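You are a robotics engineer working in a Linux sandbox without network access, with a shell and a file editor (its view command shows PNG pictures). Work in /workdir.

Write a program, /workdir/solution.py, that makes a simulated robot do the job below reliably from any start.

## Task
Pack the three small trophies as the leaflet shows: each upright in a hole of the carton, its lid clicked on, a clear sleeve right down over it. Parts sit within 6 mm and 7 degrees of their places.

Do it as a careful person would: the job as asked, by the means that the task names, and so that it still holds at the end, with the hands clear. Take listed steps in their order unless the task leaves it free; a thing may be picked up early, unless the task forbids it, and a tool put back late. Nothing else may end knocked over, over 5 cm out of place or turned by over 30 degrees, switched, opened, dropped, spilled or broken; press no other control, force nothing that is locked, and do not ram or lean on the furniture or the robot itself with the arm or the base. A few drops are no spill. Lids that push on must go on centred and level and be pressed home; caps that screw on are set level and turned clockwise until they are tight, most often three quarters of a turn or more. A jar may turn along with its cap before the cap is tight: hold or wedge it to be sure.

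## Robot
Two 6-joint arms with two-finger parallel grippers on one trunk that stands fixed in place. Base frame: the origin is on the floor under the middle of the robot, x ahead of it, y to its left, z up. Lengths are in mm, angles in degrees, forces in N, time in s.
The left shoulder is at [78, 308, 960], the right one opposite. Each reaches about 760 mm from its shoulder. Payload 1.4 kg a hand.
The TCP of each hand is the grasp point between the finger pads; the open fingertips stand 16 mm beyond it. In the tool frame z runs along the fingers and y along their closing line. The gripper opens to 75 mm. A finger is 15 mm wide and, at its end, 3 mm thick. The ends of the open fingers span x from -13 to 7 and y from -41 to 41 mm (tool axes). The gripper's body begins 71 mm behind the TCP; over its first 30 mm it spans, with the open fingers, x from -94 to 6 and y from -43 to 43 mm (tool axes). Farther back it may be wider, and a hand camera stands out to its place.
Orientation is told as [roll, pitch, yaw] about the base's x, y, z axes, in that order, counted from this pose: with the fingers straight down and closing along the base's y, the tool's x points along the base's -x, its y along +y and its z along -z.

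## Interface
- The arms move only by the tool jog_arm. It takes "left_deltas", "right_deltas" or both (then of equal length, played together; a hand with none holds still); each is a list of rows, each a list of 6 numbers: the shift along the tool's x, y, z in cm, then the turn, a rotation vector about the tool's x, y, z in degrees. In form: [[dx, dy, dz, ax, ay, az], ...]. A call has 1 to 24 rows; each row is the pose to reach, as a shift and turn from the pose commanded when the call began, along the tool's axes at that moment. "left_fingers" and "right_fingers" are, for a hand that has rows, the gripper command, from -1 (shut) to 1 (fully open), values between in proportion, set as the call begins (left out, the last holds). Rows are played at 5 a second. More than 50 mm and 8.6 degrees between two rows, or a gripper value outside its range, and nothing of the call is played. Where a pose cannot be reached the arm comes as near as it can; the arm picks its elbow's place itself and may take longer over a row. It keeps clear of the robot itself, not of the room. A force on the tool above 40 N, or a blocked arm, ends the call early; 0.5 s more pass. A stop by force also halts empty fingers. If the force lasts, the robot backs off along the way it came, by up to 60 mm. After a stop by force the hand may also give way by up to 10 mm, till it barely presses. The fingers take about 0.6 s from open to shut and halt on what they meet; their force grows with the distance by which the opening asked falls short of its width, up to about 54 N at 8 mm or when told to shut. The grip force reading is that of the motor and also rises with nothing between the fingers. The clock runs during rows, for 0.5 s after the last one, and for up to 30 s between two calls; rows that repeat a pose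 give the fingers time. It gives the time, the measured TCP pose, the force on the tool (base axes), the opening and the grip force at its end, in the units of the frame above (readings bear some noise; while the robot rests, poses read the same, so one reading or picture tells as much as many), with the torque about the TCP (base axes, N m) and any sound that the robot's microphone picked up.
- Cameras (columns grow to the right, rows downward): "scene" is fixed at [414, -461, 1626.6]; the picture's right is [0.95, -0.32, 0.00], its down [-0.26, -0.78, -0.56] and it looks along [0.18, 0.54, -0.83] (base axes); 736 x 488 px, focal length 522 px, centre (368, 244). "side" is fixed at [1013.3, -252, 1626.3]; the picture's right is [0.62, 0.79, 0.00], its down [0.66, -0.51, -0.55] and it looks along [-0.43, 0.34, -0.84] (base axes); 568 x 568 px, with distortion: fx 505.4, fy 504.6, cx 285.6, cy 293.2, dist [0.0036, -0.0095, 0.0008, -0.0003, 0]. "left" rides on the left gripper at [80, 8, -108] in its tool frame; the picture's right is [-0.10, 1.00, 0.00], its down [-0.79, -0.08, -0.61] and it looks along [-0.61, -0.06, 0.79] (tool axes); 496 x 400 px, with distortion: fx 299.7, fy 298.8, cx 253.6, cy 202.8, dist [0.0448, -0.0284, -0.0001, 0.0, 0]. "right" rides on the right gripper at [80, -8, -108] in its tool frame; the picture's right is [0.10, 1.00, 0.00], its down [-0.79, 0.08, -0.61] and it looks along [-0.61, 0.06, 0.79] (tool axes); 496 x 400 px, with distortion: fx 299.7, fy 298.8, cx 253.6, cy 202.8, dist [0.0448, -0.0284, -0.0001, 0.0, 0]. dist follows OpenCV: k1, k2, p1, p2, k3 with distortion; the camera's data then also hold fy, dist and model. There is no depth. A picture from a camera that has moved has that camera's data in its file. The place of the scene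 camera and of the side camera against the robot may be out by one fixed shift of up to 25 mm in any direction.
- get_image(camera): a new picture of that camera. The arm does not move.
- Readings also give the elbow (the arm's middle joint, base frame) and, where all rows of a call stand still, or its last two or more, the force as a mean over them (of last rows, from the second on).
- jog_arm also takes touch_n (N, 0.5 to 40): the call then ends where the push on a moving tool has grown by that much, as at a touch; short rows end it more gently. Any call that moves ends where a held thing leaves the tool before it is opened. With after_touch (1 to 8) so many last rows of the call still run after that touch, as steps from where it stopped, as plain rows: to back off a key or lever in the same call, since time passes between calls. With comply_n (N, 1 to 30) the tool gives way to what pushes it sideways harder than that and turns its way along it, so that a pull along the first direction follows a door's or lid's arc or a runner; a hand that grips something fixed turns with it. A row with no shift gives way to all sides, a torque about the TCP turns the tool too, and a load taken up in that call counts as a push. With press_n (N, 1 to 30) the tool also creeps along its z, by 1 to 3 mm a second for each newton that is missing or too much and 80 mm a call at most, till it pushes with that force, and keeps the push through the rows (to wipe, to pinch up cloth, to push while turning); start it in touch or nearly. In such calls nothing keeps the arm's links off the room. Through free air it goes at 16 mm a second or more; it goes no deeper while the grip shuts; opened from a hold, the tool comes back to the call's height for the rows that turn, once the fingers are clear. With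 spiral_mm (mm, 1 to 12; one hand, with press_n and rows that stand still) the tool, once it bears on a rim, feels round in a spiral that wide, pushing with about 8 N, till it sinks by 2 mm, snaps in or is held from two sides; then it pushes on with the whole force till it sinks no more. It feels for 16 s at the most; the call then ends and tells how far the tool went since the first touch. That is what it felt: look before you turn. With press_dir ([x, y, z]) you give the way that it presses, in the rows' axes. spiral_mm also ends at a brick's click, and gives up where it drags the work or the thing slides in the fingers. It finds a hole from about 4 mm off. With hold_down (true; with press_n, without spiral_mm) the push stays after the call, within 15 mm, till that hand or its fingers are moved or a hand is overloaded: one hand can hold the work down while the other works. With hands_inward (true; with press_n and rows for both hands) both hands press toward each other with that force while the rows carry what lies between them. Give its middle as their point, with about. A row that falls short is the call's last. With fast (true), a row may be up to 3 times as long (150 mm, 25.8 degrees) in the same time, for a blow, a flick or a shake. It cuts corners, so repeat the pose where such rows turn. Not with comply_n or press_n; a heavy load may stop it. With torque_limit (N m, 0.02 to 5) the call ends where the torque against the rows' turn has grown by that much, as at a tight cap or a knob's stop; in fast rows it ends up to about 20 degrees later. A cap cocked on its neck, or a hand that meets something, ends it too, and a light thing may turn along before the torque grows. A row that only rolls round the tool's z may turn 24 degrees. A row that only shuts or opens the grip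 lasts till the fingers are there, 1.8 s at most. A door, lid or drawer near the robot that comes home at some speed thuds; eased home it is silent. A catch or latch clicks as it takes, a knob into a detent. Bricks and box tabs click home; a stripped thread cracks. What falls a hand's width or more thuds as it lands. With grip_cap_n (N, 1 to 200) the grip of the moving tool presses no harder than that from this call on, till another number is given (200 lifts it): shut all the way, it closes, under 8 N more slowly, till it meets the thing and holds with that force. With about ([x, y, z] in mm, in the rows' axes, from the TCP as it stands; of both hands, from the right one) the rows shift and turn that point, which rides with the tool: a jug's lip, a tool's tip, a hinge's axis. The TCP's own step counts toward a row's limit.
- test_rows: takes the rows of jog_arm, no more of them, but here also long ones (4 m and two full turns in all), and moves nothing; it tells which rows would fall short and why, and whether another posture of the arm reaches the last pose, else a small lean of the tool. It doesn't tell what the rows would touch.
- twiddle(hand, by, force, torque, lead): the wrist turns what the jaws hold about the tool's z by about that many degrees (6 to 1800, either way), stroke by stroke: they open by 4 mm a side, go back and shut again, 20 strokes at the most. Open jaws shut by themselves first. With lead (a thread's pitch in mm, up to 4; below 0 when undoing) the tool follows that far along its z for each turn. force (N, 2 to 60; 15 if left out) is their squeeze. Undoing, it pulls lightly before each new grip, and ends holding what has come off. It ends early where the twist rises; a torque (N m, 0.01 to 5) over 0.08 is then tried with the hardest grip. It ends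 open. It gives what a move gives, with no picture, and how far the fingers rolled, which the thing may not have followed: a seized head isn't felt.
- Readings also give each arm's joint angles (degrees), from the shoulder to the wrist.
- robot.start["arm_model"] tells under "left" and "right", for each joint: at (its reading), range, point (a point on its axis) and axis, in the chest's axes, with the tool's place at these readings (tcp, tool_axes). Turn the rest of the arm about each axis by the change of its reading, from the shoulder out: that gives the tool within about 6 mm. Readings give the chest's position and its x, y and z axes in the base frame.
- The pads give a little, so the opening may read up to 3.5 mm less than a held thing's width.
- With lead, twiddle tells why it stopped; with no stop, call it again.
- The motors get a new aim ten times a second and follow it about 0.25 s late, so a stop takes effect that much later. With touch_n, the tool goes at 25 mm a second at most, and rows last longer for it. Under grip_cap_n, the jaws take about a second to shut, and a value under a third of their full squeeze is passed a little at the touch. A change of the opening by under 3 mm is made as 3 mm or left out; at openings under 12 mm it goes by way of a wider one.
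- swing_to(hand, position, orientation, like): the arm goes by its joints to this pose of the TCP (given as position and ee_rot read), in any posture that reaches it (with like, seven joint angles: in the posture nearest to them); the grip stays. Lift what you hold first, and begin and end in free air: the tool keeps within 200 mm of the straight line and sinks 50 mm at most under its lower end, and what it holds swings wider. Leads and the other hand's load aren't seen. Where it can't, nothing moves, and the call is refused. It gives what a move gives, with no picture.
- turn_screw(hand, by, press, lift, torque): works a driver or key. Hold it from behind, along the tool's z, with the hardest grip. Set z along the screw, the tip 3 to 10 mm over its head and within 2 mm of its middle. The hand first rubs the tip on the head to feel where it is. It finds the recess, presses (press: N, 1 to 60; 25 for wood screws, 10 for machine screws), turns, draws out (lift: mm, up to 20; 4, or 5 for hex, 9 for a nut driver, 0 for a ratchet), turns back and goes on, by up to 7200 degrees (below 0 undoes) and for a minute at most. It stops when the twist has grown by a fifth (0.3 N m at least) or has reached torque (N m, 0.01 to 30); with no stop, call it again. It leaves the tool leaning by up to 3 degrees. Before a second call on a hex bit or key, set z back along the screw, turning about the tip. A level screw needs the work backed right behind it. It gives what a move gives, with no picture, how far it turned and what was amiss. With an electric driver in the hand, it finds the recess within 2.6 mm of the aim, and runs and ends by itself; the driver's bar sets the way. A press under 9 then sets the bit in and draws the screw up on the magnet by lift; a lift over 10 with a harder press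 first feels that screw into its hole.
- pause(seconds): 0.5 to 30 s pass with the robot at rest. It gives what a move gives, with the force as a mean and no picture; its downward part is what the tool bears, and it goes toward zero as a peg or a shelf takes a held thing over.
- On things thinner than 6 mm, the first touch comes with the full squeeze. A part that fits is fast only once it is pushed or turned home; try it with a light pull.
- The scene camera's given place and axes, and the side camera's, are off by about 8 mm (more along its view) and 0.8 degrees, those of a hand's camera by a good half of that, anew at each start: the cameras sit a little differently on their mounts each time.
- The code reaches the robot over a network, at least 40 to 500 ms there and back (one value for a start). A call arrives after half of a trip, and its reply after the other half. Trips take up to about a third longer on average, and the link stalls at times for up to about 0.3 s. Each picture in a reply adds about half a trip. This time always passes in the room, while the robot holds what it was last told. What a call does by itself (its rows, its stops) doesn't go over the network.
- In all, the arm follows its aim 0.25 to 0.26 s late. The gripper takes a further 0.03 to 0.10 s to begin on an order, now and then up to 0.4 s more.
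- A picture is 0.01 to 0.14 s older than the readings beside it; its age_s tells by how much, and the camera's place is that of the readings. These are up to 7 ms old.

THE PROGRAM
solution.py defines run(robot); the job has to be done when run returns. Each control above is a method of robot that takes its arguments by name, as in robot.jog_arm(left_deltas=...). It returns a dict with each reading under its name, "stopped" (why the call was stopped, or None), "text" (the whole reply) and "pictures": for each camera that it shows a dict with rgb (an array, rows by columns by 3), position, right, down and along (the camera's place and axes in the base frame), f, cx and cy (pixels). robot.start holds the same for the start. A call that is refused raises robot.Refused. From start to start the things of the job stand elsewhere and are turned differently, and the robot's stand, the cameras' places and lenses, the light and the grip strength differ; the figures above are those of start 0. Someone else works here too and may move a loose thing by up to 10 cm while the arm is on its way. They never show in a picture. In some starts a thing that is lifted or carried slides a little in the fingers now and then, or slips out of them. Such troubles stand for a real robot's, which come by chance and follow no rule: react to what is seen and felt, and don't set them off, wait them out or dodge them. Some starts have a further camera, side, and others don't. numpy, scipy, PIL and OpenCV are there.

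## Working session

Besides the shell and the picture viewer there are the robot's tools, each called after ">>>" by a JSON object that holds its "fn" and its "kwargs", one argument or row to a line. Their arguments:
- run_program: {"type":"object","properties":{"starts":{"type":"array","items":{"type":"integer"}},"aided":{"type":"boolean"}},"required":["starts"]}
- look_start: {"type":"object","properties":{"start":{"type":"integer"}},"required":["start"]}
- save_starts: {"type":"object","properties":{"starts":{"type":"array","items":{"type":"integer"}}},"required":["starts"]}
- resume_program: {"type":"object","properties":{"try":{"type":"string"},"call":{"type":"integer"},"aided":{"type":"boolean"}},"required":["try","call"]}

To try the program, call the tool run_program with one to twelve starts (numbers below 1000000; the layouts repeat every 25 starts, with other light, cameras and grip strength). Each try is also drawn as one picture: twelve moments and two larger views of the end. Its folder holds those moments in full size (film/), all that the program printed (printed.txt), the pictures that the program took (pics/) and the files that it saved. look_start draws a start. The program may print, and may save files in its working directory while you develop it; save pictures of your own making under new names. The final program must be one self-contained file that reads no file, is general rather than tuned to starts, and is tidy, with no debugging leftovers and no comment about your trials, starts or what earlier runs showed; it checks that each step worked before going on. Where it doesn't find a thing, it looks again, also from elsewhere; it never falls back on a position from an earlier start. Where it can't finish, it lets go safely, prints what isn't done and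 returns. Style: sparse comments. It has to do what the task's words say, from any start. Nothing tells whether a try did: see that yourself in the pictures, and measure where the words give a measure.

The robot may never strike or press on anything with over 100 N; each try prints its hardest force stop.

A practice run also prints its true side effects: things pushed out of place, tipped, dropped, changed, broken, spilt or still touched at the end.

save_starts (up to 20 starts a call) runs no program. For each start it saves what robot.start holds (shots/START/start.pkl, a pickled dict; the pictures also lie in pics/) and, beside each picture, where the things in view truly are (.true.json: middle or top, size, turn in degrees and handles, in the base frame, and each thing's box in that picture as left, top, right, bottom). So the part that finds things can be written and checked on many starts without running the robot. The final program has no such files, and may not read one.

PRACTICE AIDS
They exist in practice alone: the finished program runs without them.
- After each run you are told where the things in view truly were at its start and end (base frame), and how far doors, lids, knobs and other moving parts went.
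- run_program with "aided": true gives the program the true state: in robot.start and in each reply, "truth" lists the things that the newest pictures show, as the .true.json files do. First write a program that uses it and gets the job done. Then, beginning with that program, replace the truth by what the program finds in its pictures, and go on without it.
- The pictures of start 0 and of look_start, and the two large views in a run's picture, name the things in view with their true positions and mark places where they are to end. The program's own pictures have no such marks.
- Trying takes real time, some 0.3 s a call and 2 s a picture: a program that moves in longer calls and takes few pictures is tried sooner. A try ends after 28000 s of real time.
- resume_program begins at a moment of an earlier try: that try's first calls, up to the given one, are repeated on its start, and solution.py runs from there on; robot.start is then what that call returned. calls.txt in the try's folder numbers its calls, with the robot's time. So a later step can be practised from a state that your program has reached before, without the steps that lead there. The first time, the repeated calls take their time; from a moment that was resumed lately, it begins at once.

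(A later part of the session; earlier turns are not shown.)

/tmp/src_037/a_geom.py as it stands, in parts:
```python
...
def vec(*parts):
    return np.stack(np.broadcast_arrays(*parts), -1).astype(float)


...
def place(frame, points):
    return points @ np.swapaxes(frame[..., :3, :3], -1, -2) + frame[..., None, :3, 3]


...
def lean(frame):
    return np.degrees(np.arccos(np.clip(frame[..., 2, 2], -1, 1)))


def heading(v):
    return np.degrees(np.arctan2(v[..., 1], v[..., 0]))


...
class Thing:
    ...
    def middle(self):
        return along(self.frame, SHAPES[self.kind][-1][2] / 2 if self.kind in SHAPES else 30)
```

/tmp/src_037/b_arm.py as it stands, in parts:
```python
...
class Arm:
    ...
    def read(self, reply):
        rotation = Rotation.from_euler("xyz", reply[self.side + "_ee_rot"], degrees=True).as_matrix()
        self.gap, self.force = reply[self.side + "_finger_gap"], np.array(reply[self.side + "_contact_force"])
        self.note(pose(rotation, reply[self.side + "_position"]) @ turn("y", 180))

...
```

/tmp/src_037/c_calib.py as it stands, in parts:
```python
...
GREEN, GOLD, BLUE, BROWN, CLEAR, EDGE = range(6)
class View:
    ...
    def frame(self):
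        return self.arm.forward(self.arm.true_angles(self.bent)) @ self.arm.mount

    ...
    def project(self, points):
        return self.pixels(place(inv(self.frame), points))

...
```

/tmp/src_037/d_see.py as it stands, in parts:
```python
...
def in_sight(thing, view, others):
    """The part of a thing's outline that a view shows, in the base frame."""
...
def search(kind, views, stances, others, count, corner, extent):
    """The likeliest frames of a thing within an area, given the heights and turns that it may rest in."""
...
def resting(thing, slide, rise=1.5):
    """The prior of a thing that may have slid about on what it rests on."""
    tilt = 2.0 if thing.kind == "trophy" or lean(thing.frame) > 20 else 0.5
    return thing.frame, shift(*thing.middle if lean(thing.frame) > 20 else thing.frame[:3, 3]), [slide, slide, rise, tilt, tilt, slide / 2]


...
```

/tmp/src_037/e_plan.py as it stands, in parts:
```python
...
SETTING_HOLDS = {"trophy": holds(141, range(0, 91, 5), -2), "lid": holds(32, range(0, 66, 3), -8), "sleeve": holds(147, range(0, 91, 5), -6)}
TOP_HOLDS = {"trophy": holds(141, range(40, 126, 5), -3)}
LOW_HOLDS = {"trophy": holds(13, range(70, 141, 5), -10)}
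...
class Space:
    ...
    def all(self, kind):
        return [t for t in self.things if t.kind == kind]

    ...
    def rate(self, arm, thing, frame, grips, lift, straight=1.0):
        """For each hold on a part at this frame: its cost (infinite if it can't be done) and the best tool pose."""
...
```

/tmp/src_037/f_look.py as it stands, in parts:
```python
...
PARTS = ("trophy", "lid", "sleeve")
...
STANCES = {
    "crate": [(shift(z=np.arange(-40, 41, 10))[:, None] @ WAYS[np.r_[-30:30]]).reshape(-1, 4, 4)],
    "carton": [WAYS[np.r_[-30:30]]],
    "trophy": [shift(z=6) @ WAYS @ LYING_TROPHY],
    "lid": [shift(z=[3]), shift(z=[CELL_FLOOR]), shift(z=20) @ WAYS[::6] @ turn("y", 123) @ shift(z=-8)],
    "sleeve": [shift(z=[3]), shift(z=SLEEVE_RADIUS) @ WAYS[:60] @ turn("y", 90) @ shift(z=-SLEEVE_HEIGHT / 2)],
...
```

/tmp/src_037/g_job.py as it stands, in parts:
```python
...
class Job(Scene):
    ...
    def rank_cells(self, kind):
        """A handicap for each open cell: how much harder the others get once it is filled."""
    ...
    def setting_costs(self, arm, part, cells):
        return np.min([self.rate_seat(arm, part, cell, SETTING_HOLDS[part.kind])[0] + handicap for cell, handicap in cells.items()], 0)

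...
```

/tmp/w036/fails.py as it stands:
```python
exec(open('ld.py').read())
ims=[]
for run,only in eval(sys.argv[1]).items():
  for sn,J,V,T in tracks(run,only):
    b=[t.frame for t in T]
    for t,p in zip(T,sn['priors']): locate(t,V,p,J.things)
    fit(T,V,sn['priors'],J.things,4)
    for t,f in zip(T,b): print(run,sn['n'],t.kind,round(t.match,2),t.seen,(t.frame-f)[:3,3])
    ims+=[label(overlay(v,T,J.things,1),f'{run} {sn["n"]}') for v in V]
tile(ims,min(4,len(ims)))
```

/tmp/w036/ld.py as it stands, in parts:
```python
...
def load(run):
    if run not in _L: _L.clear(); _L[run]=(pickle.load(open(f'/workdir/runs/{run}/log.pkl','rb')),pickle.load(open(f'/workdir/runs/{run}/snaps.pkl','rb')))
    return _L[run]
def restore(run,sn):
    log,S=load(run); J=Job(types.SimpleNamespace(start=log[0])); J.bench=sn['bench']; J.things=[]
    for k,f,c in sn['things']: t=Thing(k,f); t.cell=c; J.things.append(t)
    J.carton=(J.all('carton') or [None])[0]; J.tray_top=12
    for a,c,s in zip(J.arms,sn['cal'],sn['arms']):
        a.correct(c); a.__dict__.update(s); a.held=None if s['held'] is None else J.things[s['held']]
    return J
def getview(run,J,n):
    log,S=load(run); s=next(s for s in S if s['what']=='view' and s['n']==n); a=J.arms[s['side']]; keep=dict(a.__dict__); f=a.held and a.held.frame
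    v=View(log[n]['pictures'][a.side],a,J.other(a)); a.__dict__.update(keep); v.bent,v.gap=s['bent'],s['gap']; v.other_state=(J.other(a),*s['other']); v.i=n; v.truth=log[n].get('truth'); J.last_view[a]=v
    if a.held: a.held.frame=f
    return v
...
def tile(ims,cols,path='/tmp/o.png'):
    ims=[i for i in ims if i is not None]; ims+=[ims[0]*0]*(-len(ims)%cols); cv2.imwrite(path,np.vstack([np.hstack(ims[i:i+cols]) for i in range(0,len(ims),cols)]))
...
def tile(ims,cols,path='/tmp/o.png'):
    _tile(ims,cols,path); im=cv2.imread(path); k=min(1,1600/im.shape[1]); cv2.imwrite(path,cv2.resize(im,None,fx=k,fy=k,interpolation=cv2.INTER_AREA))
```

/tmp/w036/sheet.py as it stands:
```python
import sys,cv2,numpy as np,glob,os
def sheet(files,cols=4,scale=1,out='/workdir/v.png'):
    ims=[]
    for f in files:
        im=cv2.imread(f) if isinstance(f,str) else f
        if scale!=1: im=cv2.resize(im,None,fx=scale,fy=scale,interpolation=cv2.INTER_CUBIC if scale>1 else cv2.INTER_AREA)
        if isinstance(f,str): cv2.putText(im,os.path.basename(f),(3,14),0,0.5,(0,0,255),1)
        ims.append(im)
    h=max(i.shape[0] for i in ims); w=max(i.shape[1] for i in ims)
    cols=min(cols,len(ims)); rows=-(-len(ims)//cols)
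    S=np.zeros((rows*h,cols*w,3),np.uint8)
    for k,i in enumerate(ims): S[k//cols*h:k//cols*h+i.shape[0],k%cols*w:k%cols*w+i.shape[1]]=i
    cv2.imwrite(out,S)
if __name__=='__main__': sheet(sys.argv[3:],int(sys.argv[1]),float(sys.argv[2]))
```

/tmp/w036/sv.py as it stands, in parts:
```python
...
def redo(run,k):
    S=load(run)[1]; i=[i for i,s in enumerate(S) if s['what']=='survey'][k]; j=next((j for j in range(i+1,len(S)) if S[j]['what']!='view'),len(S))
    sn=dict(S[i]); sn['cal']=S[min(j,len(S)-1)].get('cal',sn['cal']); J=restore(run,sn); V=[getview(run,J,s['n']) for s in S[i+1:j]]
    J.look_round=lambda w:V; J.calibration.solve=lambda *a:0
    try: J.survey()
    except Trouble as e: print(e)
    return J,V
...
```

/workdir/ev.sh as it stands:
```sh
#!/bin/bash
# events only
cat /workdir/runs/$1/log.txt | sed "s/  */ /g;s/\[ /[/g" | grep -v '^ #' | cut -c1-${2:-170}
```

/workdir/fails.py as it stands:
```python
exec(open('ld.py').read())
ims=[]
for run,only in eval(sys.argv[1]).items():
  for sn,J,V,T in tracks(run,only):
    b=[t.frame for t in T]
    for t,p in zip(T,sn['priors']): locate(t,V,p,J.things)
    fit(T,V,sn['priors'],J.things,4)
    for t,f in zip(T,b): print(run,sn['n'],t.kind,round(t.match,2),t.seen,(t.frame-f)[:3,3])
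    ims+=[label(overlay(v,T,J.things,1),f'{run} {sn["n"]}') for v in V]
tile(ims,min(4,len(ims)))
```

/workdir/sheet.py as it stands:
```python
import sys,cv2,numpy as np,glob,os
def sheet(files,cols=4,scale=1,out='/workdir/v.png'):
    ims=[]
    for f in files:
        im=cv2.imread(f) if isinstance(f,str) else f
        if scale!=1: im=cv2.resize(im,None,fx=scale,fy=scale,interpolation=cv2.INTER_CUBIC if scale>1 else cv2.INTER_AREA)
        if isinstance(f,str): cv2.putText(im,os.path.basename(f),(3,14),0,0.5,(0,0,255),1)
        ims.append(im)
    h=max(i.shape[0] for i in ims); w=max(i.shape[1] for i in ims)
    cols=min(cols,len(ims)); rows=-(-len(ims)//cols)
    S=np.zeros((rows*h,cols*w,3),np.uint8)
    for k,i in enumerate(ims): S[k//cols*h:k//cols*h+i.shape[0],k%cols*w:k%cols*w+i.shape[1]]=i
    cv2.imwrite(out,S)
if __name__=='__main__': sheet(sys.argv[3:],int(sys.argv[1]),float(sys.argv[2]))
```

View /tmp/o.png

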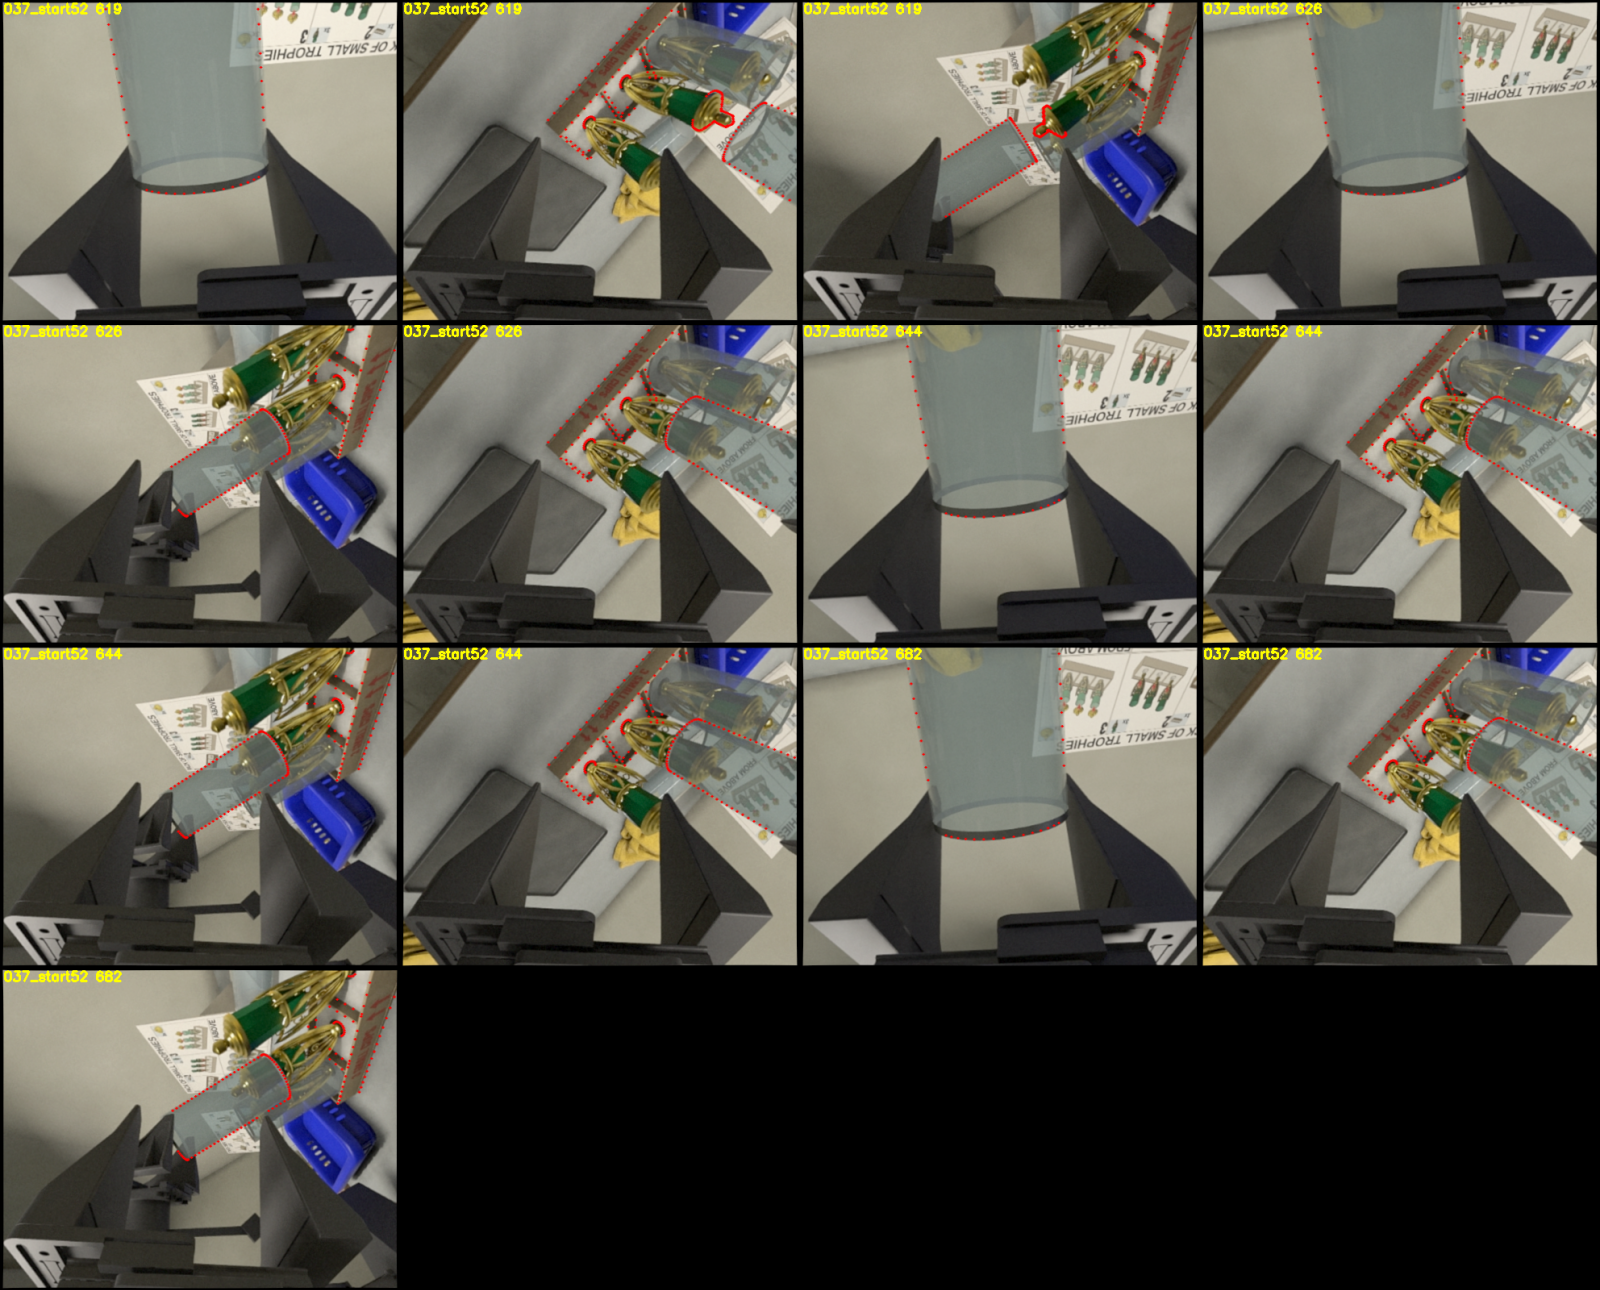

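```bash
cd /workdir; sed -n 80,120p ld.py; cat > t.py <<'EOF'
exec(open('ld.py').read())
run='037_start52'; log,S=load(run)
sn=[s for s in S if s['what']=='advance' and s['n']==791][0]; J=restore(run,sn)
sl=[t for t in J.all('sleeve') if t.cell is None][0]
V=[getview(run,J,s['n']) for s in S if s['what']=='view' and s['n']>695]
V=sorted(V,key=lambda v:-len(in_sight(sl,v,J.things)[0])/norm(v.frame[:3,3]-sl.middle))[:8]
ims=[]
for v in V:
    c=v.project(sl.middle[None])[0]; k=380/(230*300/norm(v.frame[:3,3]-sl.middle))
    ims.append(cv2.warpAffine(v.rgb[...,::-1],np.array([[k,0,190-k*c[0]],[0,k,190-k*c[1]]]),(380,380),flags=cv2.INTER_CUBIC))
tile(ims,4)
EOF
OMP_NUM_THREADS=1 python3 t.py
```

```text
    log,S=load(run); J=Job(types.SimpleNamespace(start=log[0])); J.bench=sn['bench']; J.things=[]
    for k,f,c in sn['things']: t=Thing(k,f); t.cell=c; J.things.append(t)
    J.carton=(J.all('carton') or [None])[0]; J.tray_top=12
    for a,c,s in zip(J.arms,sn['cal'],sn['arms']):
        a.correct(c); a.__dict__.update(s); a.held=None if s['held'] is None else J.things[s['held']]
    return J
def getview(run,J,n):
    log,S=load(run); s=next(s for s in S if s['what']=='view' and s['n']==n); a=J.arms[s['side']]; keep=dict(a.__dict__); f=a.held and a.held.frame
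    v=View(log[n]['pictures'][a.side],a,J.other(a)); a.__dict__.update(keep); v.bent,v.gap=s['bent'],s['gap']; v.other_state=(J.other(a),*s['other']); v.i=n; v.truth=log[n].get('truth'); J.last_view[a]=v
    if a.held: a.held.frame=f
    return v
def tracks(run,only=None):
    for sn in load(run)[1]:
        if sn['what']=='track' and (only is None or sn['n'] in only):
            J=restore(run,sn); yield sn,J,[getview(run,J,n) for n in sn.get('views') or [sn['n']+1+k for k in range(len(sn['eyes']))]],[J.things[i] for i in sn['which']]
def label(im,s): return cv2.putText(im,s,(4,16),0,.55,(0,255,255),2)
def tile(ims,cols,path='/tmp/o.png'):
    ims=[i for i in ims if i is not None]; ims+=[ims[0]*0]*(-len(ims)%cols); cv2.imwrite(path,np.vstack([np.hstack(ims[i:i+cols]) for i in range(0,len(ims),cols)]))
_tile=tile
def tile(ims,cols,path='/tmp/o.png'):
    _tile(ims,cols,path); im=cv2.imread(path); k=min(1,1600/im.shape[1]); cv2.imwrite(path,cv2.resize(im,None,fx=k,fy=k,interpolation=cv2.INTER_AREA))
```

View /tmp/o.png

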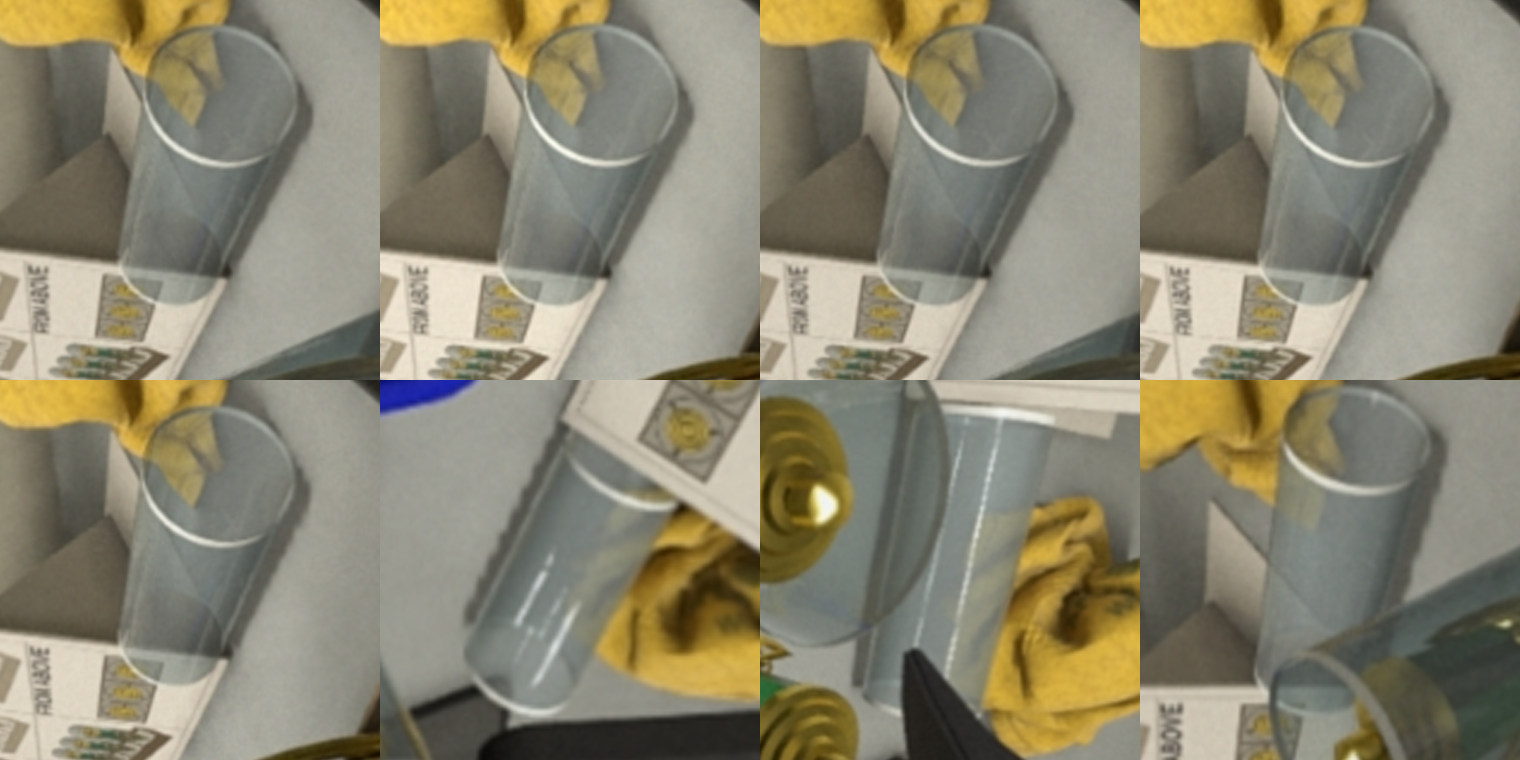

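```bash
cd /workdir; ./ev.sh 037_start77 135 | grep -E '^(==|Try)' | grep -v advance | head -24; for s in 97 87 42; do echo $s; ./ev.sh 037_start$s 135 | grep -B3 -A13 '^Try' | grep -v '^ \(crate\|sleeve\|cal\)'; done
```

```text
== survey (False,) {}
== grasp left trophy [235. 437.9 764.6] ax[0.77 0.63 0.06] m0.48 n410 e6.6 h140 tilt 115 q [-38.47 23.58 130.46 -2.37 90.43 0.58]
== grasp right trophy [473.6 267.9 952.1] ax[-0.38 0.3 -0.87] m0.40 n78 e2.1 h10 tilt -110 q [44.92 61.75 58.93 -22.23 54.19 21.8 ]
== grasp left trophy [487.5 251.3 883.8] ax[-0.63 0.77 -0.1 ] m0.56 n101 e4.0 h142 tilt 50 q [-36.27 29.84 114.67 48.76 43.64 92.4 ]
== set_in left cell 2 q [5.76 12. 125.75 -7.63 89.76 -0.26]
Trying again: no trophy can be reached.
== survey (False,) {}
== grasp left trophy [297.7 596.9 761.1] ax[-0.76 -0.64 0.09] m0.58 n474 e9.1 h141 tilt -95 q [-53.76 30.23 119.89 39.65 92.39 -13.66]
== grasp right trophy [469.9 133.3 921.6] ax[-0.44 0.88 -0.18] m0.66 n184 e6.8 h10 tilt -110 q [43.42 35.61 107.92 -32.11 89.58 86.21]
== grasp left trophy [423.8 175.5 895.1] ax[-0.58 0.8 -0.15] m0.33 n122 e1.9 h142 tilt 45 q [-32.59 12.96 145.67 20.56 36.04 95.37]
== set_in left cell 0 q [-13.33 -5.95 141.09 0.01 90.4 0.49]
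== grasp left trophy [135. 563.6 765.7] ax[0.73 0.69 0.03] m0.48 n429 e6.5 h14 tilt 85 q [-68.17 30.49 116.84 35.51 91.49 -24.68]
== grasp right trophy [405.1 228.6 882.3] ax[0.79 -0.33 0.52] m0.31 n174 e2.0 h141 tilt 90 q [38.59 48.87 79.1 -25.06 69.51 53.33]
== set_in right cell 1 q [57.02 69.35 62.88 -41.97 85.86 0.17]
== grasp left lid [538.7 136.3 749. ] ax[-0. -0. 1.] m0.48 n360 e6.1 h38 tilt 39 q [19.08 39.92 103.44 -2.37 90.87 1.07]
== set_in left cell 2 q [6.16 12.29 109.19 19.32 90.06 -0.58]
== grasp left lid [669.3 261.4 748.5] ax[0. 0. 1.] m0.62 n335 e8.3 h38 tilt 45 q [-0.76 60.32 66.71 12.24 68.99 -22.58]
== set_in left cell 1 q [-2.81 -1.26 126.88 10.14 89.19 -0.88]
== grasp left lid [603.9 198.5 749.1] ax[0.01 0. 1. ] m0.52 n239 e5.5 h38 tilt 42 q [16.39 51.85 80.43 14.57 116.79 34.55]
== set_in left cell 0 q [-13.21 -9.68 132.85 14.91 90.32 0.15]
== grasp left sleeve [592.9 62.3 747.1] ax[0.01 -0. 1. ] m0.39 n515 e5.5 h151 tilt 45 q [24.39 42.74 72.97 20.21 91.8 1.98]
== set_in left cell 0 q [-13.07 -11.39 138.56 7.33 90.41 0.06]
== grasp left sleeve [667.5 132.3 746.5] ax[0. -0. 1.] m0.36 n649 e5.3 h151 tilt 50 q [15.77 49.85 64.09 16.11 91.58 1.34]
== set_in left cell 1 q [-15.45 7.03 119.32 21.95 50.03 -46.19]
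97
== advance trophy #59 t=126.2
== grasp left trophy [683.9 308.9 762.5] ax[-0.99 -0.04 0.1 ] m0.46 n347 e5.6 h142 tilt -55 q [-0.27 42.26 97.02 11.29 90.92 1.55]
 track#63 trophy [683.9 308.9 762.5] ax[-0.99 -0.04 0.1 ] m0.24 n48 e0.6 moved [0. 0. 0.] 0.0deg 0.1s
Trying again: the trophy is not where it was.
== survey (False,) {}
 carton [568.9 11. 746.2] ax[0.01 -0. 1. ] m0.56 n1291 e12.4
 trophy [683. 308.4 763.6] ax[-1. -0.04 0.09] m0.49 n331 e6.0
 trophy [532.1 385.2 765. ] ax[1. 0.03 0.08] m0.50 n244 e5.3
 trophy [536.3 222.5 765.4] ax[1. 0.03 0.07] m0.50 n246 e5.3
 lid [680.2 -165.9 752.2] ax[0. 0. 1.] m0.61 n445 e9.6
 lid [770.5 -160. 751.4] ax[0. 0. 1.] m0.60 n374 e8.6
 lid [590.4 -171.4 751.6] ax[-0. 0.01 1. ] m0.52 n406 e7.2
87
== advance lid #296 t=None
== grasp left lid [648.2 81.6 747.7] ax[0. 0. 1.] m0.43 n575 e6.5 h37 tilt 51 q [27.85 68.25 53.12 19.89 126.16 36.44]
 track#301 lid [648.2 81.6 747.7] ax[0. 0. 1.] m0.02 n172 e-1.9 moved [0. 0. 0.] 0.0deg 0.1s
Trying again: the lid is not where it was.
== survey (False,) {}
 seated? trophy 0 [-0.5 0.6 -0.4] 0.2 True
 carton [498.9 207.2 744.6] ax[0. -0. 1.] m0.68 n617 e11.3
 trophy2 [547. 145.4 747.4] ax[-0.01 -0.02 1. ] m0.58 n79 e3.7
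 trophy1 [495.3 207.3 747.7] ax[0.01 -0. 1. ] m0.63 n75 e4.1
 lid1 [496.7 206.2 893.5] ax[0.01 -0.01 1. ] m0.49 n266 e5.5
 lid2 [545.8 142.5 893.3] ax[-0. -0.02 1. ] m0.60 n260 e7.1
 trophy0 [449.6 272.2 747.3] ax[-0. 0. 1.] m0.69 n364 e10.1
 lid [591.8 3.4 748.8] ax[-0. -0. 1.] m0.54 n320 e6.7
42
== advance lid #308 t=None
== grasp right lid [526.1 -308.9 750.8] ax[-0. 0. 1.] m0.52 n446 e7.6 h38 tilt 45 q [5.11 33.92 117.09 -11.01 112.73 24.68]
 track#313 lid [526.1 -308.9 750.8] ax[-0. 0. 1.] m0.08 n181 e-1.1 moved [0. 0. 0.] 0.0deg 0.2s
Trying again: the lid is not where it was.
== survey (False,) {}
 seated? trophy 1 [0.3 0.1 -0.4] 0.2 True
 carton [554.4 -112.5 745.8] ax[0. 0. 1.] m0.68 n596 e11.1
 trophy0 [556.7 -28.2 747.5] ax[0.01 -0.02 1. ] m0.59 n77 e3.8
 trophy2 [549.6 -194.8 747.4] ax[0.01 -0. 1. ] m0.62 n63 e3.6
 lid2 [552.8 -194.3 893.2] ax[0.02 0. 1. ] m0.43 n255 e4.3
 lid0 [559. -31.5 893. ] ax[0.01 -0.02 1. ] m0.46 n262 e4.9
 trophy1 [554.5 -112.8 748.4] ax[0. 0. 1.] m0.59 n268 e7.1
 lid [581.2 -335.6 749.3] ax[-0. 0. 1.] m0.45 n277 e4.8
```

```bash
cd /workdir; cat > t.py <<'EOF'
exec(open('ld.py').read())
run='037_start77'; log,S=load(run)
A=[s for s in S if s['what']=='advance']
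np.set_printoptions(precision=1)
for sn in (A[0],A[4],A[5]):
  J=restore(run,sn); cells=J.rank_cells('trophy'); print(sn['n'],cells, J.bench[:3,3], heading(J.bench[:3,0]), J.arms[0].skew, J.arms[1].skew)
  for p in J.all('trophy'):
    if p.cell is None:
      print(p.frame[:3,3],[J.rate(J.arms[0],p,p.frame,g['trophy'],70)[0].min().round(1) for g in (SETTING_HOLDS,LOW_HOLDS,TOP_HOLDS)])
  print([J.setting_costs(a,p,cells).min() for a in J.arms])
EOF
OMP_NUM_THREADS=1 python3 t.py;  OMP_NUM_THREADS=1 python3 fails.py "{'037_start97':[63]}"; ./ev.sh 037_start97 150 | grep -A3 -m2 '== grasp' | tail -4; ./ev.sh 037_start77 135 | head -16
```

```text
82 {0: np.float64(0.27733819317716146), 1: np.float64(0.4276705069814032), 2: np.float64(0.4864864475607227)} [239.8 548.6 745.3] -49.70221268581165 [-0.1 -3.2  4.  -4.1 -0.3  2.4] [ 0.7 -2.9  3.3 -3.5  0.9 -0.5]
[297.3 596.  762.7] [np.float64(inf), np.float64(inf), np.float64(inf)]
[235.  437.9 764.6] [np.float64(inf), np.float64(inf), np.float64(2.3)]
[153.6 582.4 760.9] [np.float64(inf), np.float64(inf), np.float64(inf)]
[np.float64(0.575144652606572), np.float64(1.5607181862867685)]
152 {0: np.float64(0.1270192357529183), 1: np.float64(0.16082091356031114)} [239.8 548.6 745.3] -49.70221268581165 [-0.1 -3.2  4.  -4.1 -0.3  2.4] [ 0.7 -2.9  3.3 -3.5  0.9 -0.5]
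[297.3 596.  762.7] [np.float64(inf), np.float64(inf), np.float64(inf)]
[153.6 582.4 760.9] [np.float64(inf), np.float64(inf), np.float64(inf)]
[np.float64(0.4426757465604261), np.float64(2.6830951977477975)]
179 {0: np.float64(0.12008147812524461), 1: np.float64(0.16097842378941518)} [239.8 548.6 745.3] -49.70221268581165 [-0.1 -3.2  4.  -4.1 -0.3  2.4] [ 0.7 -2.9  3.3 -3.5  0.9 -0.5]
[297.7 596.9 761.1] [np.float64(2.5), np.float64(inf), np.float64(2.1)]
[135.  563.6 765.7] [np.float64(inf), np.float64(3.0), np.float64(inf)]
[np.float64(0.41726795657942894), np.float64(2.5993546891330532)]
037_start97 63 trophy 0.24 48 [-1.65  0.48  0.45]
== grasp left trophy [683. 308.4 763.6] ax[-1. -0.04 0.09] m0.49 n331 e6.0 h142 tilt -55 q [-0.19 41.88 97.75 10.63 90.97 1.62]
 track#92 trophy [682.8 307.3 763.6] ax[-1. -0.03 0.09] m0.41 n131 e2.9 moved [-0.2 -1.1 0.1] 0.2deg 0.2s
== advance trophy #100 t=246.4
== set_in left cell 0 q [5.37 58.74 61.92 48.43 36.1 104.27]
== survey (False,) {}
 crate [240.1 547.3 745.9] ax[0.01 0. 1. ] m0.88 n285 e6.5
 carton [446.8 318. 743.6] ax[0. -0. 1.] m0.60 n1766 e16.1
 sleeve [593.9 61.3 748. ] ax[0. -0. 1.] m0.40 n526 e5.7
 sleeve [667.3 131.6 747.3] ax[0. 0. 1.] m0.33 n613 e4.5
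 sleeve [226.1 470.5 787.9] ax[0.12 0.99 -0.06] m0.20 n636 e1.2
 trophy [297.3 596. 762.7] ax[-0.77 -0.64 0.09] m0.55 n393 e7.8
 trophy [235. 437.9 764.6] ax[0.77 0.63 0.06] m0.48 n410 e6.6
 trophy [153.6 582.4 760.9] ax[0.67 0.74 0.08] m0.27 n263 e1.8
 lid [538.8 136. 749.7] ax[0. -0. 1.] m0.58 n343 e7.7
 lid [670. 261.1 748.5] ax[0. 0. 1.] m0.50 n411 e6.9
 lid [604.4 198.4 748.8] ax[0.01 0. 1. ] m0.48 n389 e6.4
 cal [0. -0.06 0.13 -2.52 -0.52 2.53] [-4.38 1.08 -1.41 0.1 -0.07 -0.84] [0.35 -0.59 -0.68 0.05 0.02 0.12]
 cal [-0. 0.14 0.04 -2.44 0.46 -1.08] [0.11 2.56 1.27 -0.19 0.1 -0.01] [-0.12 1.14 0.45 -0.04 -0.02 -0.08]
== advance trophy #82 t=194.9
== grasp left trophy [235. 437.9 764.6] ax[0.77 0.63 0.06] m0.48 n410 e6.6 h140 tilt 115 q [-38.47 23.58 130.46 -2.37 90.43 0.58]
```

View /tmp/o.png

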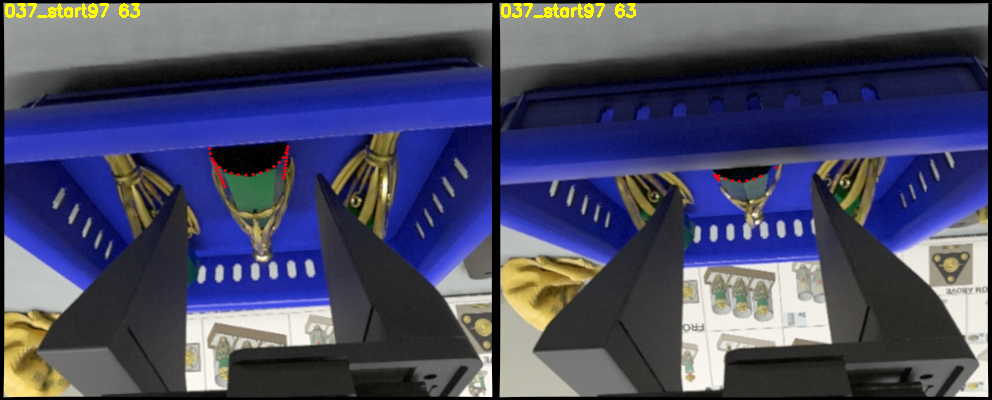

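```bash
cd /workdir; cat sv.py; cat aid.py | head -30
```

```text
# sv.py runs : redo all logged surveys
exec(open('ld.py').read())
from multiprocessing import Pool
def redo(run,k):
    S=load(run)[1]; i=[i for i,s in enumerate(S) if s['what']=='survey'][k]; j=next((j for j in range(i+1,len(S)) if S[j]['what']!='view'),len(S))
    sn=dict(S[i]); sn['cal']=S[min(j,len(S)-1)].get('cal',sn['cal']); J=restore(run,sn); V=[getview(run,J,s['n']) for s in S[i+1:j]]
    J.look_round=lambda w:V; J.calibration.solve=lambda *a:0
    try: J.survey()
    except Trouble as e: print(e)
    return J,V
def one(run):
    out=[]
    for k in range(sum(s['what']=='survey' for s in load(run)[1])):
        J,V=redo(run,k); T=[(KIND.get(u['name']),np.array(u['centre'])) for v in V for u in v.truth or []]
        bad=lambda t:'' if t.seen==0 or not T or any(k==t.kind and norm(c-t.middle)<30 for k,c in T) else '!'
        out.append(f'{run[9:]}.{k} {len(V)}v '+' '.join(f'{t.kind[:2]}{t.evidence:.1f}{bad(t)}' if t.seen else t.kind[:2] for t in J.things[1:])+('' if len(J.things)==11 else ' MISSING'))
    return out
if __name__=='__main__':
    runs=[os.path.basename(p) for a in sys.argv[1:] for p in sorted(glob.glob(f'runs/{a}*'))]
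    print('\n'.join(sum(Pool(2).map(one,runs,1),[])))
CAL = pickle.load(open('/workdir/cal2.pkl','rb'))
def setup(rb, s):
    A = [Arm(rb,'left'), Arm(rb,'right')]
    for a,(o,m) in zip(A, CAL[s]): a.offsets, a.mount_error = o, m
    W = Space(A); W.rb = rb; W.d = np.array({13:(-8.4,2,-7.5),3:(-6.5,0,-11),24:(-17,3.5,-7)}[s],float); sync(W); return W, A[0], A[1]
KIND = {'three-cell carton':'carton','small crate':'crate','small trophy':'trophy','small lid':'lid','clear sleeve':'sleeve'}
def sync(W):
    for t in W.rb.last['truth']:
        k = KIND.get(t['name'])
        if not k: continue
        c = np.array(t['centre']) + W.d
        old = [u for u in W.all(k) if norm(along(u.frame,t['size'][2]/2)-c) < (40 if k in SHAPES else 200)]
        f = shift(*c) @ turn('z', t['yaw'] + ((188 if t['centre'][1]>380 else 172) if k=='trophy' else 0)) @ turn('y', t['tilt']) @ shift(z=-t['size'][2]/2)
        if k=='trophy' and t['tilt']>70: f = shift(z=-5.5) @ f
        if old: old[0].frame = f
        else: W.things.append(Thing(k, f))
    W.carton = W.all('carton')[0]; W.crate = W.all('crate')[0]; W.table = W.carton.frame[2,3]
def show(W, *kinds):
    print('TRUTH', [(KIND[t['name']][:2], *[int(v) for v in t['centre']], int(t['yaw']), t['tilt']) for t in W.rb.last['truth'] if KIND.get(t['name']) in kinds and (t['centre'][2] > 772 or 'carton' in t['name'])])
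def at(p, pitch, yaw=0): return shift(*p) @ grip(0, pitch, yaw)
def go(W, a, T, gap=None, back=35, skip=()):
    q = a.inverse(T); c = W.clearance(a, q[None], gap, skip=skip)[0]
    print('go', q, 'room', a.room(q), 'clear', c)
    if c < -3: raise Trouble('goal collides')
    W.travel(a, a.inverse(T @ shift(z=-back)), gap); a.glide(T); a.settle(T); print('  err', to_step(inv(T) @ a.tool))
def G(rows): return grip(rows[:,0], rows[:,1], 0, rows[:,2])
def push(a, F, point, q0):
    ax, at_ = a.axes(a.q); return q0 + np.degrees((ax * np.cross((point - at_) / 1000, F)).sum(1) / [80,80,80,10,10,10])
def seat(W, a, th, goal, lift):
    T = goal @ turn('z', np.arange(0, 360, 5)) @ inv(a.hold); q = a.inverse(T)
```

```bash
cd /workdir; cat > sv2.py <<'EOF'
__name__0=__name__; __name__='x'
exec(open('sv.py').read())
__name__=__name__0
LOG=[]
_locate=locate
def locate(t,*a,**k):
    _locate(t,*a,**k); LOG.append(t)
def two(run):
    out=[]
    for k in range(sum(s['what']=='survey' for s in load(run)[1])):
        LOG.clear(); J,V=redo(run,k); line=f'{run[9:]}.{k} {len(V)}v'
        for kind in PARTS:
            T=sorted([t for t in LOG if t.kind==kind],key=lambda t:-t.evidence); D=[]
            for t in T:
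                if all(norm(t.middle-d.middle)>25 for d in D): D.append(t)
            line+=f' |{kind[0]} '+' '.join(f'{t.evidence:.1f}'+('' if t in J.things else '-')+('L' if (lean(t.frame)>30)!=(kind=="trophy") else '') for t in D[:5])
        out.append(line)
    return out
if __name__=='__main__':
    runs=[os.path.basename(p) for a in sys.argv[1:] for p in sorted(glob.glob(f'runs/{a}*'))]
    print('\n'.join(sum(Pool(2).map(two,runs,1),[])))
EOF
time OMP_NUM_THREADS=1 python3 sv2.py 036 037
```

```text
the carton is nowhere to be seen
204.0 15v |t 9.1 8.0 6.1 1.9- 1.1- |l 9.1 9.0 6.5 0.1- -0.3- |s 7.0 6.2 0.9- -0.8-L -1.0-
204.1 11v |t 7.4 6.6 6.4 0.9- 0.2- |l 8.9 8.7 8.4 2.0- 0.3- |s 6.6 6.2 4.2 -1.2- -1.2-
205.0 15v |t 9.7 9.3 8.4 1.4- 0.5- |l 8.9 7.8 7.7 0.9- -0.9- |s 7.3 6.9 5.5 -0.5- -1.1-
205.1 11v |t 9.9 9.7L 6.6 -0.3- -1.1- |l 7.2 7.0 6.0 2.0- 0.2- |s 6.7 6.3 5.7 -0.3- -0.4-
209.0 15v |t 9.3 7.1 6.0 2.9- 1.3- |l 8.7 8.6 7.7 -0.1- -0.7- |s 7.4 5.6 4.4 -0.4- -0.6-
209.1 11v |t 9.6 8.9L 7.1L 1.5- 0.2- |l 7.1 6.9 6.8 0.3- -0.2- |s 4.8 4.3 3.6 0.4- -0.5-
209.2 11v |t 10.2 9.1L 8.9L 1.9- 0.6- |l 5.9 5.8 3.9 1.4- 0.6- |s 5.2 4.7 3.6 -0.2- -0.4-
209.3 6v |t  |l  |s 3.3 2.8 0.4- 0.2- 0.2-
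209.4 6v |t  |l  |s 7.7 6.9 0.5- -0.0- -0.7-
211.0 15v |t 8.4 7.9 6.9 -1.4- -1.4- |l 9.2 8.5 5.6 1.2- -0.4- |s 7.5 7.2 6.7 -0.9- -0.9-
213.0 15v |t 8.6 7.4 5.9 1.9- 1.3- |l 7.7 6.9 4.8 1.4- 0.6- |s 6.8 6.3 5.3 -0.2- -0.7-
213.1 11v |t 8.7L 7.5 6.8L 0.3- -0.5- |l 4.8 3.6 3.2 0.6- 0.2- |s 5.9 5.8 4.6 -0.1- -0.9-
213.2 11v |t 9.1L 9.0L 8.0 0.0- -0.8- |l 6.3 5.8 5.6 -0.0- -0.3- |s 7.3 6.9 5.7 -0.9- -1.3-
217.0 15v |t  |l  |s 
217.1 15v |t 7.6 5.6 4.8 -0.7- -0.7- |l 10.9 9.9 8.4 0.5- -0.1- |s 8.2 7.7 6.5 0.5- 0.2-
218.0 15v |t 10.0 7.8 6.4 1.9- 1.0- |l 8.9 6.6 6.3 0.0- 0.0- |s 8.5 6.9 6.7 -0.5- -0.5-
218.1 11v |t  |l  |s 7.1 5.8 5.5 0.1- -0.1-
218.2 11v |t  |l  |s 7.2 6.9 6.4 1.6- 0.4-
219.0 15v |t 8.7 7.0 5.2 1.8- 0.4- |l 10.4 9.5 9.2 1.6- 0.3- |s 8.3 6.3 4.9 -0.0- -0.6-
219.1 11v |t 8.7L 8.4 5.9L 0.3- -1.1- |l 7.5 6.4 5.8 1.0- -0.0- |s 7.7 6.0 5.6 0.5- -0.6-
219.2 11v |t 9.1L 8.2L 7.8 0.5- 0.2- |l 7.0 4.3 1.3 0.3- 0.2- |s 7.4 6.7 6.3 0.7- 0.7-
219.3 11v |t 8.9L 7.5L -1.0- -1.4- -2.0- |l 8.3 5.9 -0.1- -0.1- -0.9- |s 5.4 5.1 4.5 0.3- -0.3-
42.0 15v |t 9.9 8.6 8.2 1.8- 0.3- |l 7.6 7.0 5.7 2.6- -0.0- |s 6.9 6.8 5.9 0.6- 0.4-
42.1 11v |t 7.1L -0.2- -0.6- -1.9- |l 4.8 -0.0- -0.0- -2.1- -2.5- |s 6.8 5.3 4.9 1.7- -0.5-
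52.0 15v |t 7.4 7.0 6.3 1.6- 0.5- |l 10.2 8.5 7.2 1.8- 0.0- |s 7.1 5.1 4.6 0.6- -1.6-
52.1 11v |t 8.0 6.2 5.1 0.9- 0.2- |l 9.1 7.8 6.9 1.2- 0.9- |s 5.4 4.7 3.7 -0.6- -0.9-
52.2 11v |t  |l  |s 9.8 8.0 1.2 0.7- -0.3-
52.3 11v |t  |l  |s 10.6 6.5 1.0- 0.8-L 0.5-L
52.4 11v |t  |l  |s 9.6 8.5L 6.9 0.2- 0.2-L
52.5 6v |t  |l  |s 6.5L 4.2 0.9- 0.8- -0.5-
52.6 11v |t  |l  |s 10.4 7.7L 7.5 1.2- -0.0-
52.7 11v |t  |l  |s 8.1L 7.6 7.2 0.6- 0.4-
52.8 11v |t  |l  |s 9.0L 8.3 7.3 1.1- 0.9-
62.0 15v |t 10.4 8.8 7.2 1.4- 1.0- |l 9.3 6.7 5.9 1.9- 1.6- |s 7.4 7.1 5.7 1.0- -0.1-
64.0 15v |t 9.3 8.5 7.1 0.8- 0.3- |l 8.0 7.8 7.4 1.3- -0.8- |s 7.3 5.6 3.4 1.0- -0.1-
77.0 15v |t 7.8 6.6 1.8 1.0- -0.5- |l 7.7 6.9 6.4 1.4- 0.4- |s 5.7 4.5 1.2L -0.5- -0.8-L
77.1 11v |t 9.1 9.0L 6.5 2.7- 1.0- |l 8.3 6.1 5.5 -0.1- -0.7- |s 6.0 5.5 5.3 -0.8- -1.0-L
80.0 15v |t 10.2 9.0 8.2 2.3- 1.9- |l 8.3 5.6 5.6 1.6- 1.4- |s 6.5 5.6 5.4 1.4- -0.3-
87.0 15v |t 9.0 8.2 7.1 2.0- 0.8- |l 8.6 6.5 5.1 1.3- -0.8- |s 8.3 6.5 5.0 0.9- 0.5-
87.1 11v |t 10.1L -0.3- -0.8- -0.8- |l 6.7 -0.4- -1.8- -1.8- -3.2- |s 7.6 5.7 4.1 1.4- 0.0-
97.0 15v |t 7.6 5.6 3.1 1.5- -1.4- |l 9.3 7.2 7.2 0.3- -0.5- |s 6.1 4.5 2.6L 1.0-L 0.4-
97.1 11v |t 6.0 5.3 5.3 0.1- -0.3- |l 9.6 8.6 7.2 0.2- 0.1- |s 7.1 5.4 5.4 1.8-L -0.6-
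real	5m43.131s
user	11m0.938s
sys	0m2.384s
```

```bash
cd /workdir; cat > t.py <<'EOF'
__name__='x'
exec(open('sv.py').read())
ims=[]
for run,k in (('036_start204',0),('037_start77',0),('037_start97',0),('037_start52',3),('037_start52',2)):
    J1,_=redo(run,k+1 if k==0 else 4); J,V=redo(run,k)
    miss=[t for t in J1.all('sleeve') if all(norm(t.middle-u.middle)>30 for u in J.all('sleeve'))][0]
    known=[t for t in J.things if t.kind in('crate','carton') or (t.cell is not None and t.kind!='sleeve')]
    t=Thing('sleeve',miss.frame); locate(t,V,resting(t,8,3),known)
    F=search('sleeve',V,STANCES['sleeve'][int(lean(miss.frame)>40)],known,60,*J.area)
    d=[norm(Thing('sleeve',f).middle-miss.middle) for f in F]
    print(run,place(inv(J.bench),miss.middle),t.evidence,t.seen,'rank',np.argmin(d),min(d),len(F),[len(in_sight(miss,v,known)[0]) for v in V])
    print(np.array([place(inv(J.bench),Thing('sleeve',f).middle)[0,:2] for f in F[:10]]).round().tolist())
EOF
OMP_NUM_THREADS=1 python3 t.py
```

```text
036_start204 [[606.62 138.14  82.45]] 7.124162479998506 804 rank 15 1.7212176236502188 60 [19, 0, 90, 4, 129, 104, 75, 76, 73, 128, 0, 103, 0, 0, 0]
[[584.0, -75.0], [593.0, 33.0], [491.0, -78.0], [491.0, -48.0], [491.0, 30.0], [428.0, 33.0], [494.0, 117.0], [488.0, 87.0], [488.0, 144.0], [557.0, -138.0]]
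037_start77 [[588.31 158.74  79.98]] 5.864780159864558 624 rank 7 6.619029409375326 60 [0, 0, 0, 103, 71, 0, 16, 129, 129, 128, 47, 0, 0, 0, 0]
[[599.0, -45.0], [593.0, 54.0], [491.0, -69.0], [380.0, 246.0], [497.0, -36.0], [479.0, 105.0], [491.0, 63.0], [587.0, 153.0], [410.0, -12.0], [392.0, 24.0]]
037_start97 [[564.18 152.54  79.31]] 6.198573127319722 735 rank 7 4.629242442805921 60 [0, 28, 4, 129, 129, 28, 0, 128, 129, 128, 0, 0, 0, 35, 0]
[[569.0, -51.0], [569.0, 48.0], [470.0, -51.0], [110.0, -66.0], [173.0, -42.0], [404.0, -48.0], [470.0, 51.0], [563.0, 150.0], [212.0, -42.0], [56.0, -9.0]]
037_start52 [[318.82 197.96  35.52]] 7.950046679186022 588 rank 11 16.22234185799952 60 [0, 61, 75, 75, 12, 65, 106, 71, 102, 19, 0]
[[383.0, 195.0], [254.0, -3.0], [53.0, 258.0], [326.0, 255.0], [365.0, -18.0], [230.0, 168.0], [131.0, 237.0], [641.0, -6.0], [443.0, 36.0], [428.0, 93.0]]
037_start52 [[318.82 197.96  35.52]] 9.0321568948051 468 rank 25 11.58830710480898 60 [2, 0, 0, 124, 92, 77, 11, 31, 74, 31, 16]
[[383.0, 207.0], [686.0, 27.0], [686.0, 0.0], [608.0, 132.0], [527.0, 150.0], [374.0, 180.0], [344.0, -267.0], [251.0, 225.0], [452.0, 27.0], [446.0, 99.0]]
```

```bash
cd /workdir; cat > t.py <<'EOF'
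__name__='x'
exec(open('sv.py').read())
def svviews(run,k):
    S=load(run)[1]; i=[i for i,s in enumerate(S) if s['what']=='survey'][k]; j=next((j for j in range(i+1,len(S)) if S[j]['what']!='view'),len(S))
    return S,i,j
_probes=probes
for run,k,kk in (('036_start204',0,1),('037_start77',0,1),('037_start97',0,1),('037_start52',3,4),('037_start52',2,4),('037_start52',6,6),('037_start52',7,7),('036_start209',1,1),('037_start64',0,0),('036_start218',1,1),('037_start80',0,0),('036_start219',0,0)):
    S,i,j=svviews(run,k); J=restore(run,S[svviews(run,kk)[2]]); V=[getview(run,J,s['n']) for s in S[i+1:j]]
    known=[t for t in J.things if t.kind in('crate','carton') or (t.cell is not None and t.kind!='sleeve')]
    out=[]
    for w in (0,.15,.3,.6):
      ax=vec(0,0,np.linspace(20,140,7))
      probes=lambda kind:_probes(kind)+[(ax,CLEAR,w),(ax,BLUE,-2*w)]
      F={}; r=[]
      for miss in [t for t in J.all('sleeve') if t.cell is None]:
        st=int(lean(miss.frame)>40)
        if st not in F: F[st]=search('sleeve',V,STANCES['sleeve'][st],known,60,*J.area)
        d=np.array([norm(Thing('sleeve',f).middle-miss.middle) for f in F[st]]+[0]); r.append(int(np.argmax(d<20)))
      out.append(sorted(r))
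    print(run,k,out)
EOF
OMP_NUM_THREADS=1 python3 t.py
```

```text
036_start204 0 [[0, 1, 15], [0, 1, 8], [0, 1, 4], [0, 1, 5]]
037_start77 0 [[0, 1, 9], [0, 1, 2], [0, 1, 4], [2, 3, 4]]
037_start97 0 [[0, 1, 7], [0, 1, 3], [0, 1, 4], [0, 1, 5]]
037_start52 3 [[1, 12], [0, 2], [0, 1], [0, 3]]
037_start52 2 [[0, 25], [0, 11], [0, 3], [0, 1]]
037_start52 6 [[27], [21], [10], [6]]
037_start52 7 [[24], [8], [2], [2]]
036_start209 1 [[0, 1, 3], [0, 1, 2], [0, 1, 2], [0, 1, 3]]
037_start64 0 [[0, 2, 6], [0, 1, 2], [0, 1, 2], [0, 1, 3]]
036_start218 1 [[0, 1, 2], [0, 1, 2], [0, 1, 2], [0, 1, 2]]
037_start80 0 [[0, 1, 2], [0, 1, 2], [0, 1, 2], [0, 1, 3]]
036_start219 0 [[0, 1, 2], [0, 1, 2], [0, 1, 2], [0, 2, 4]]
```

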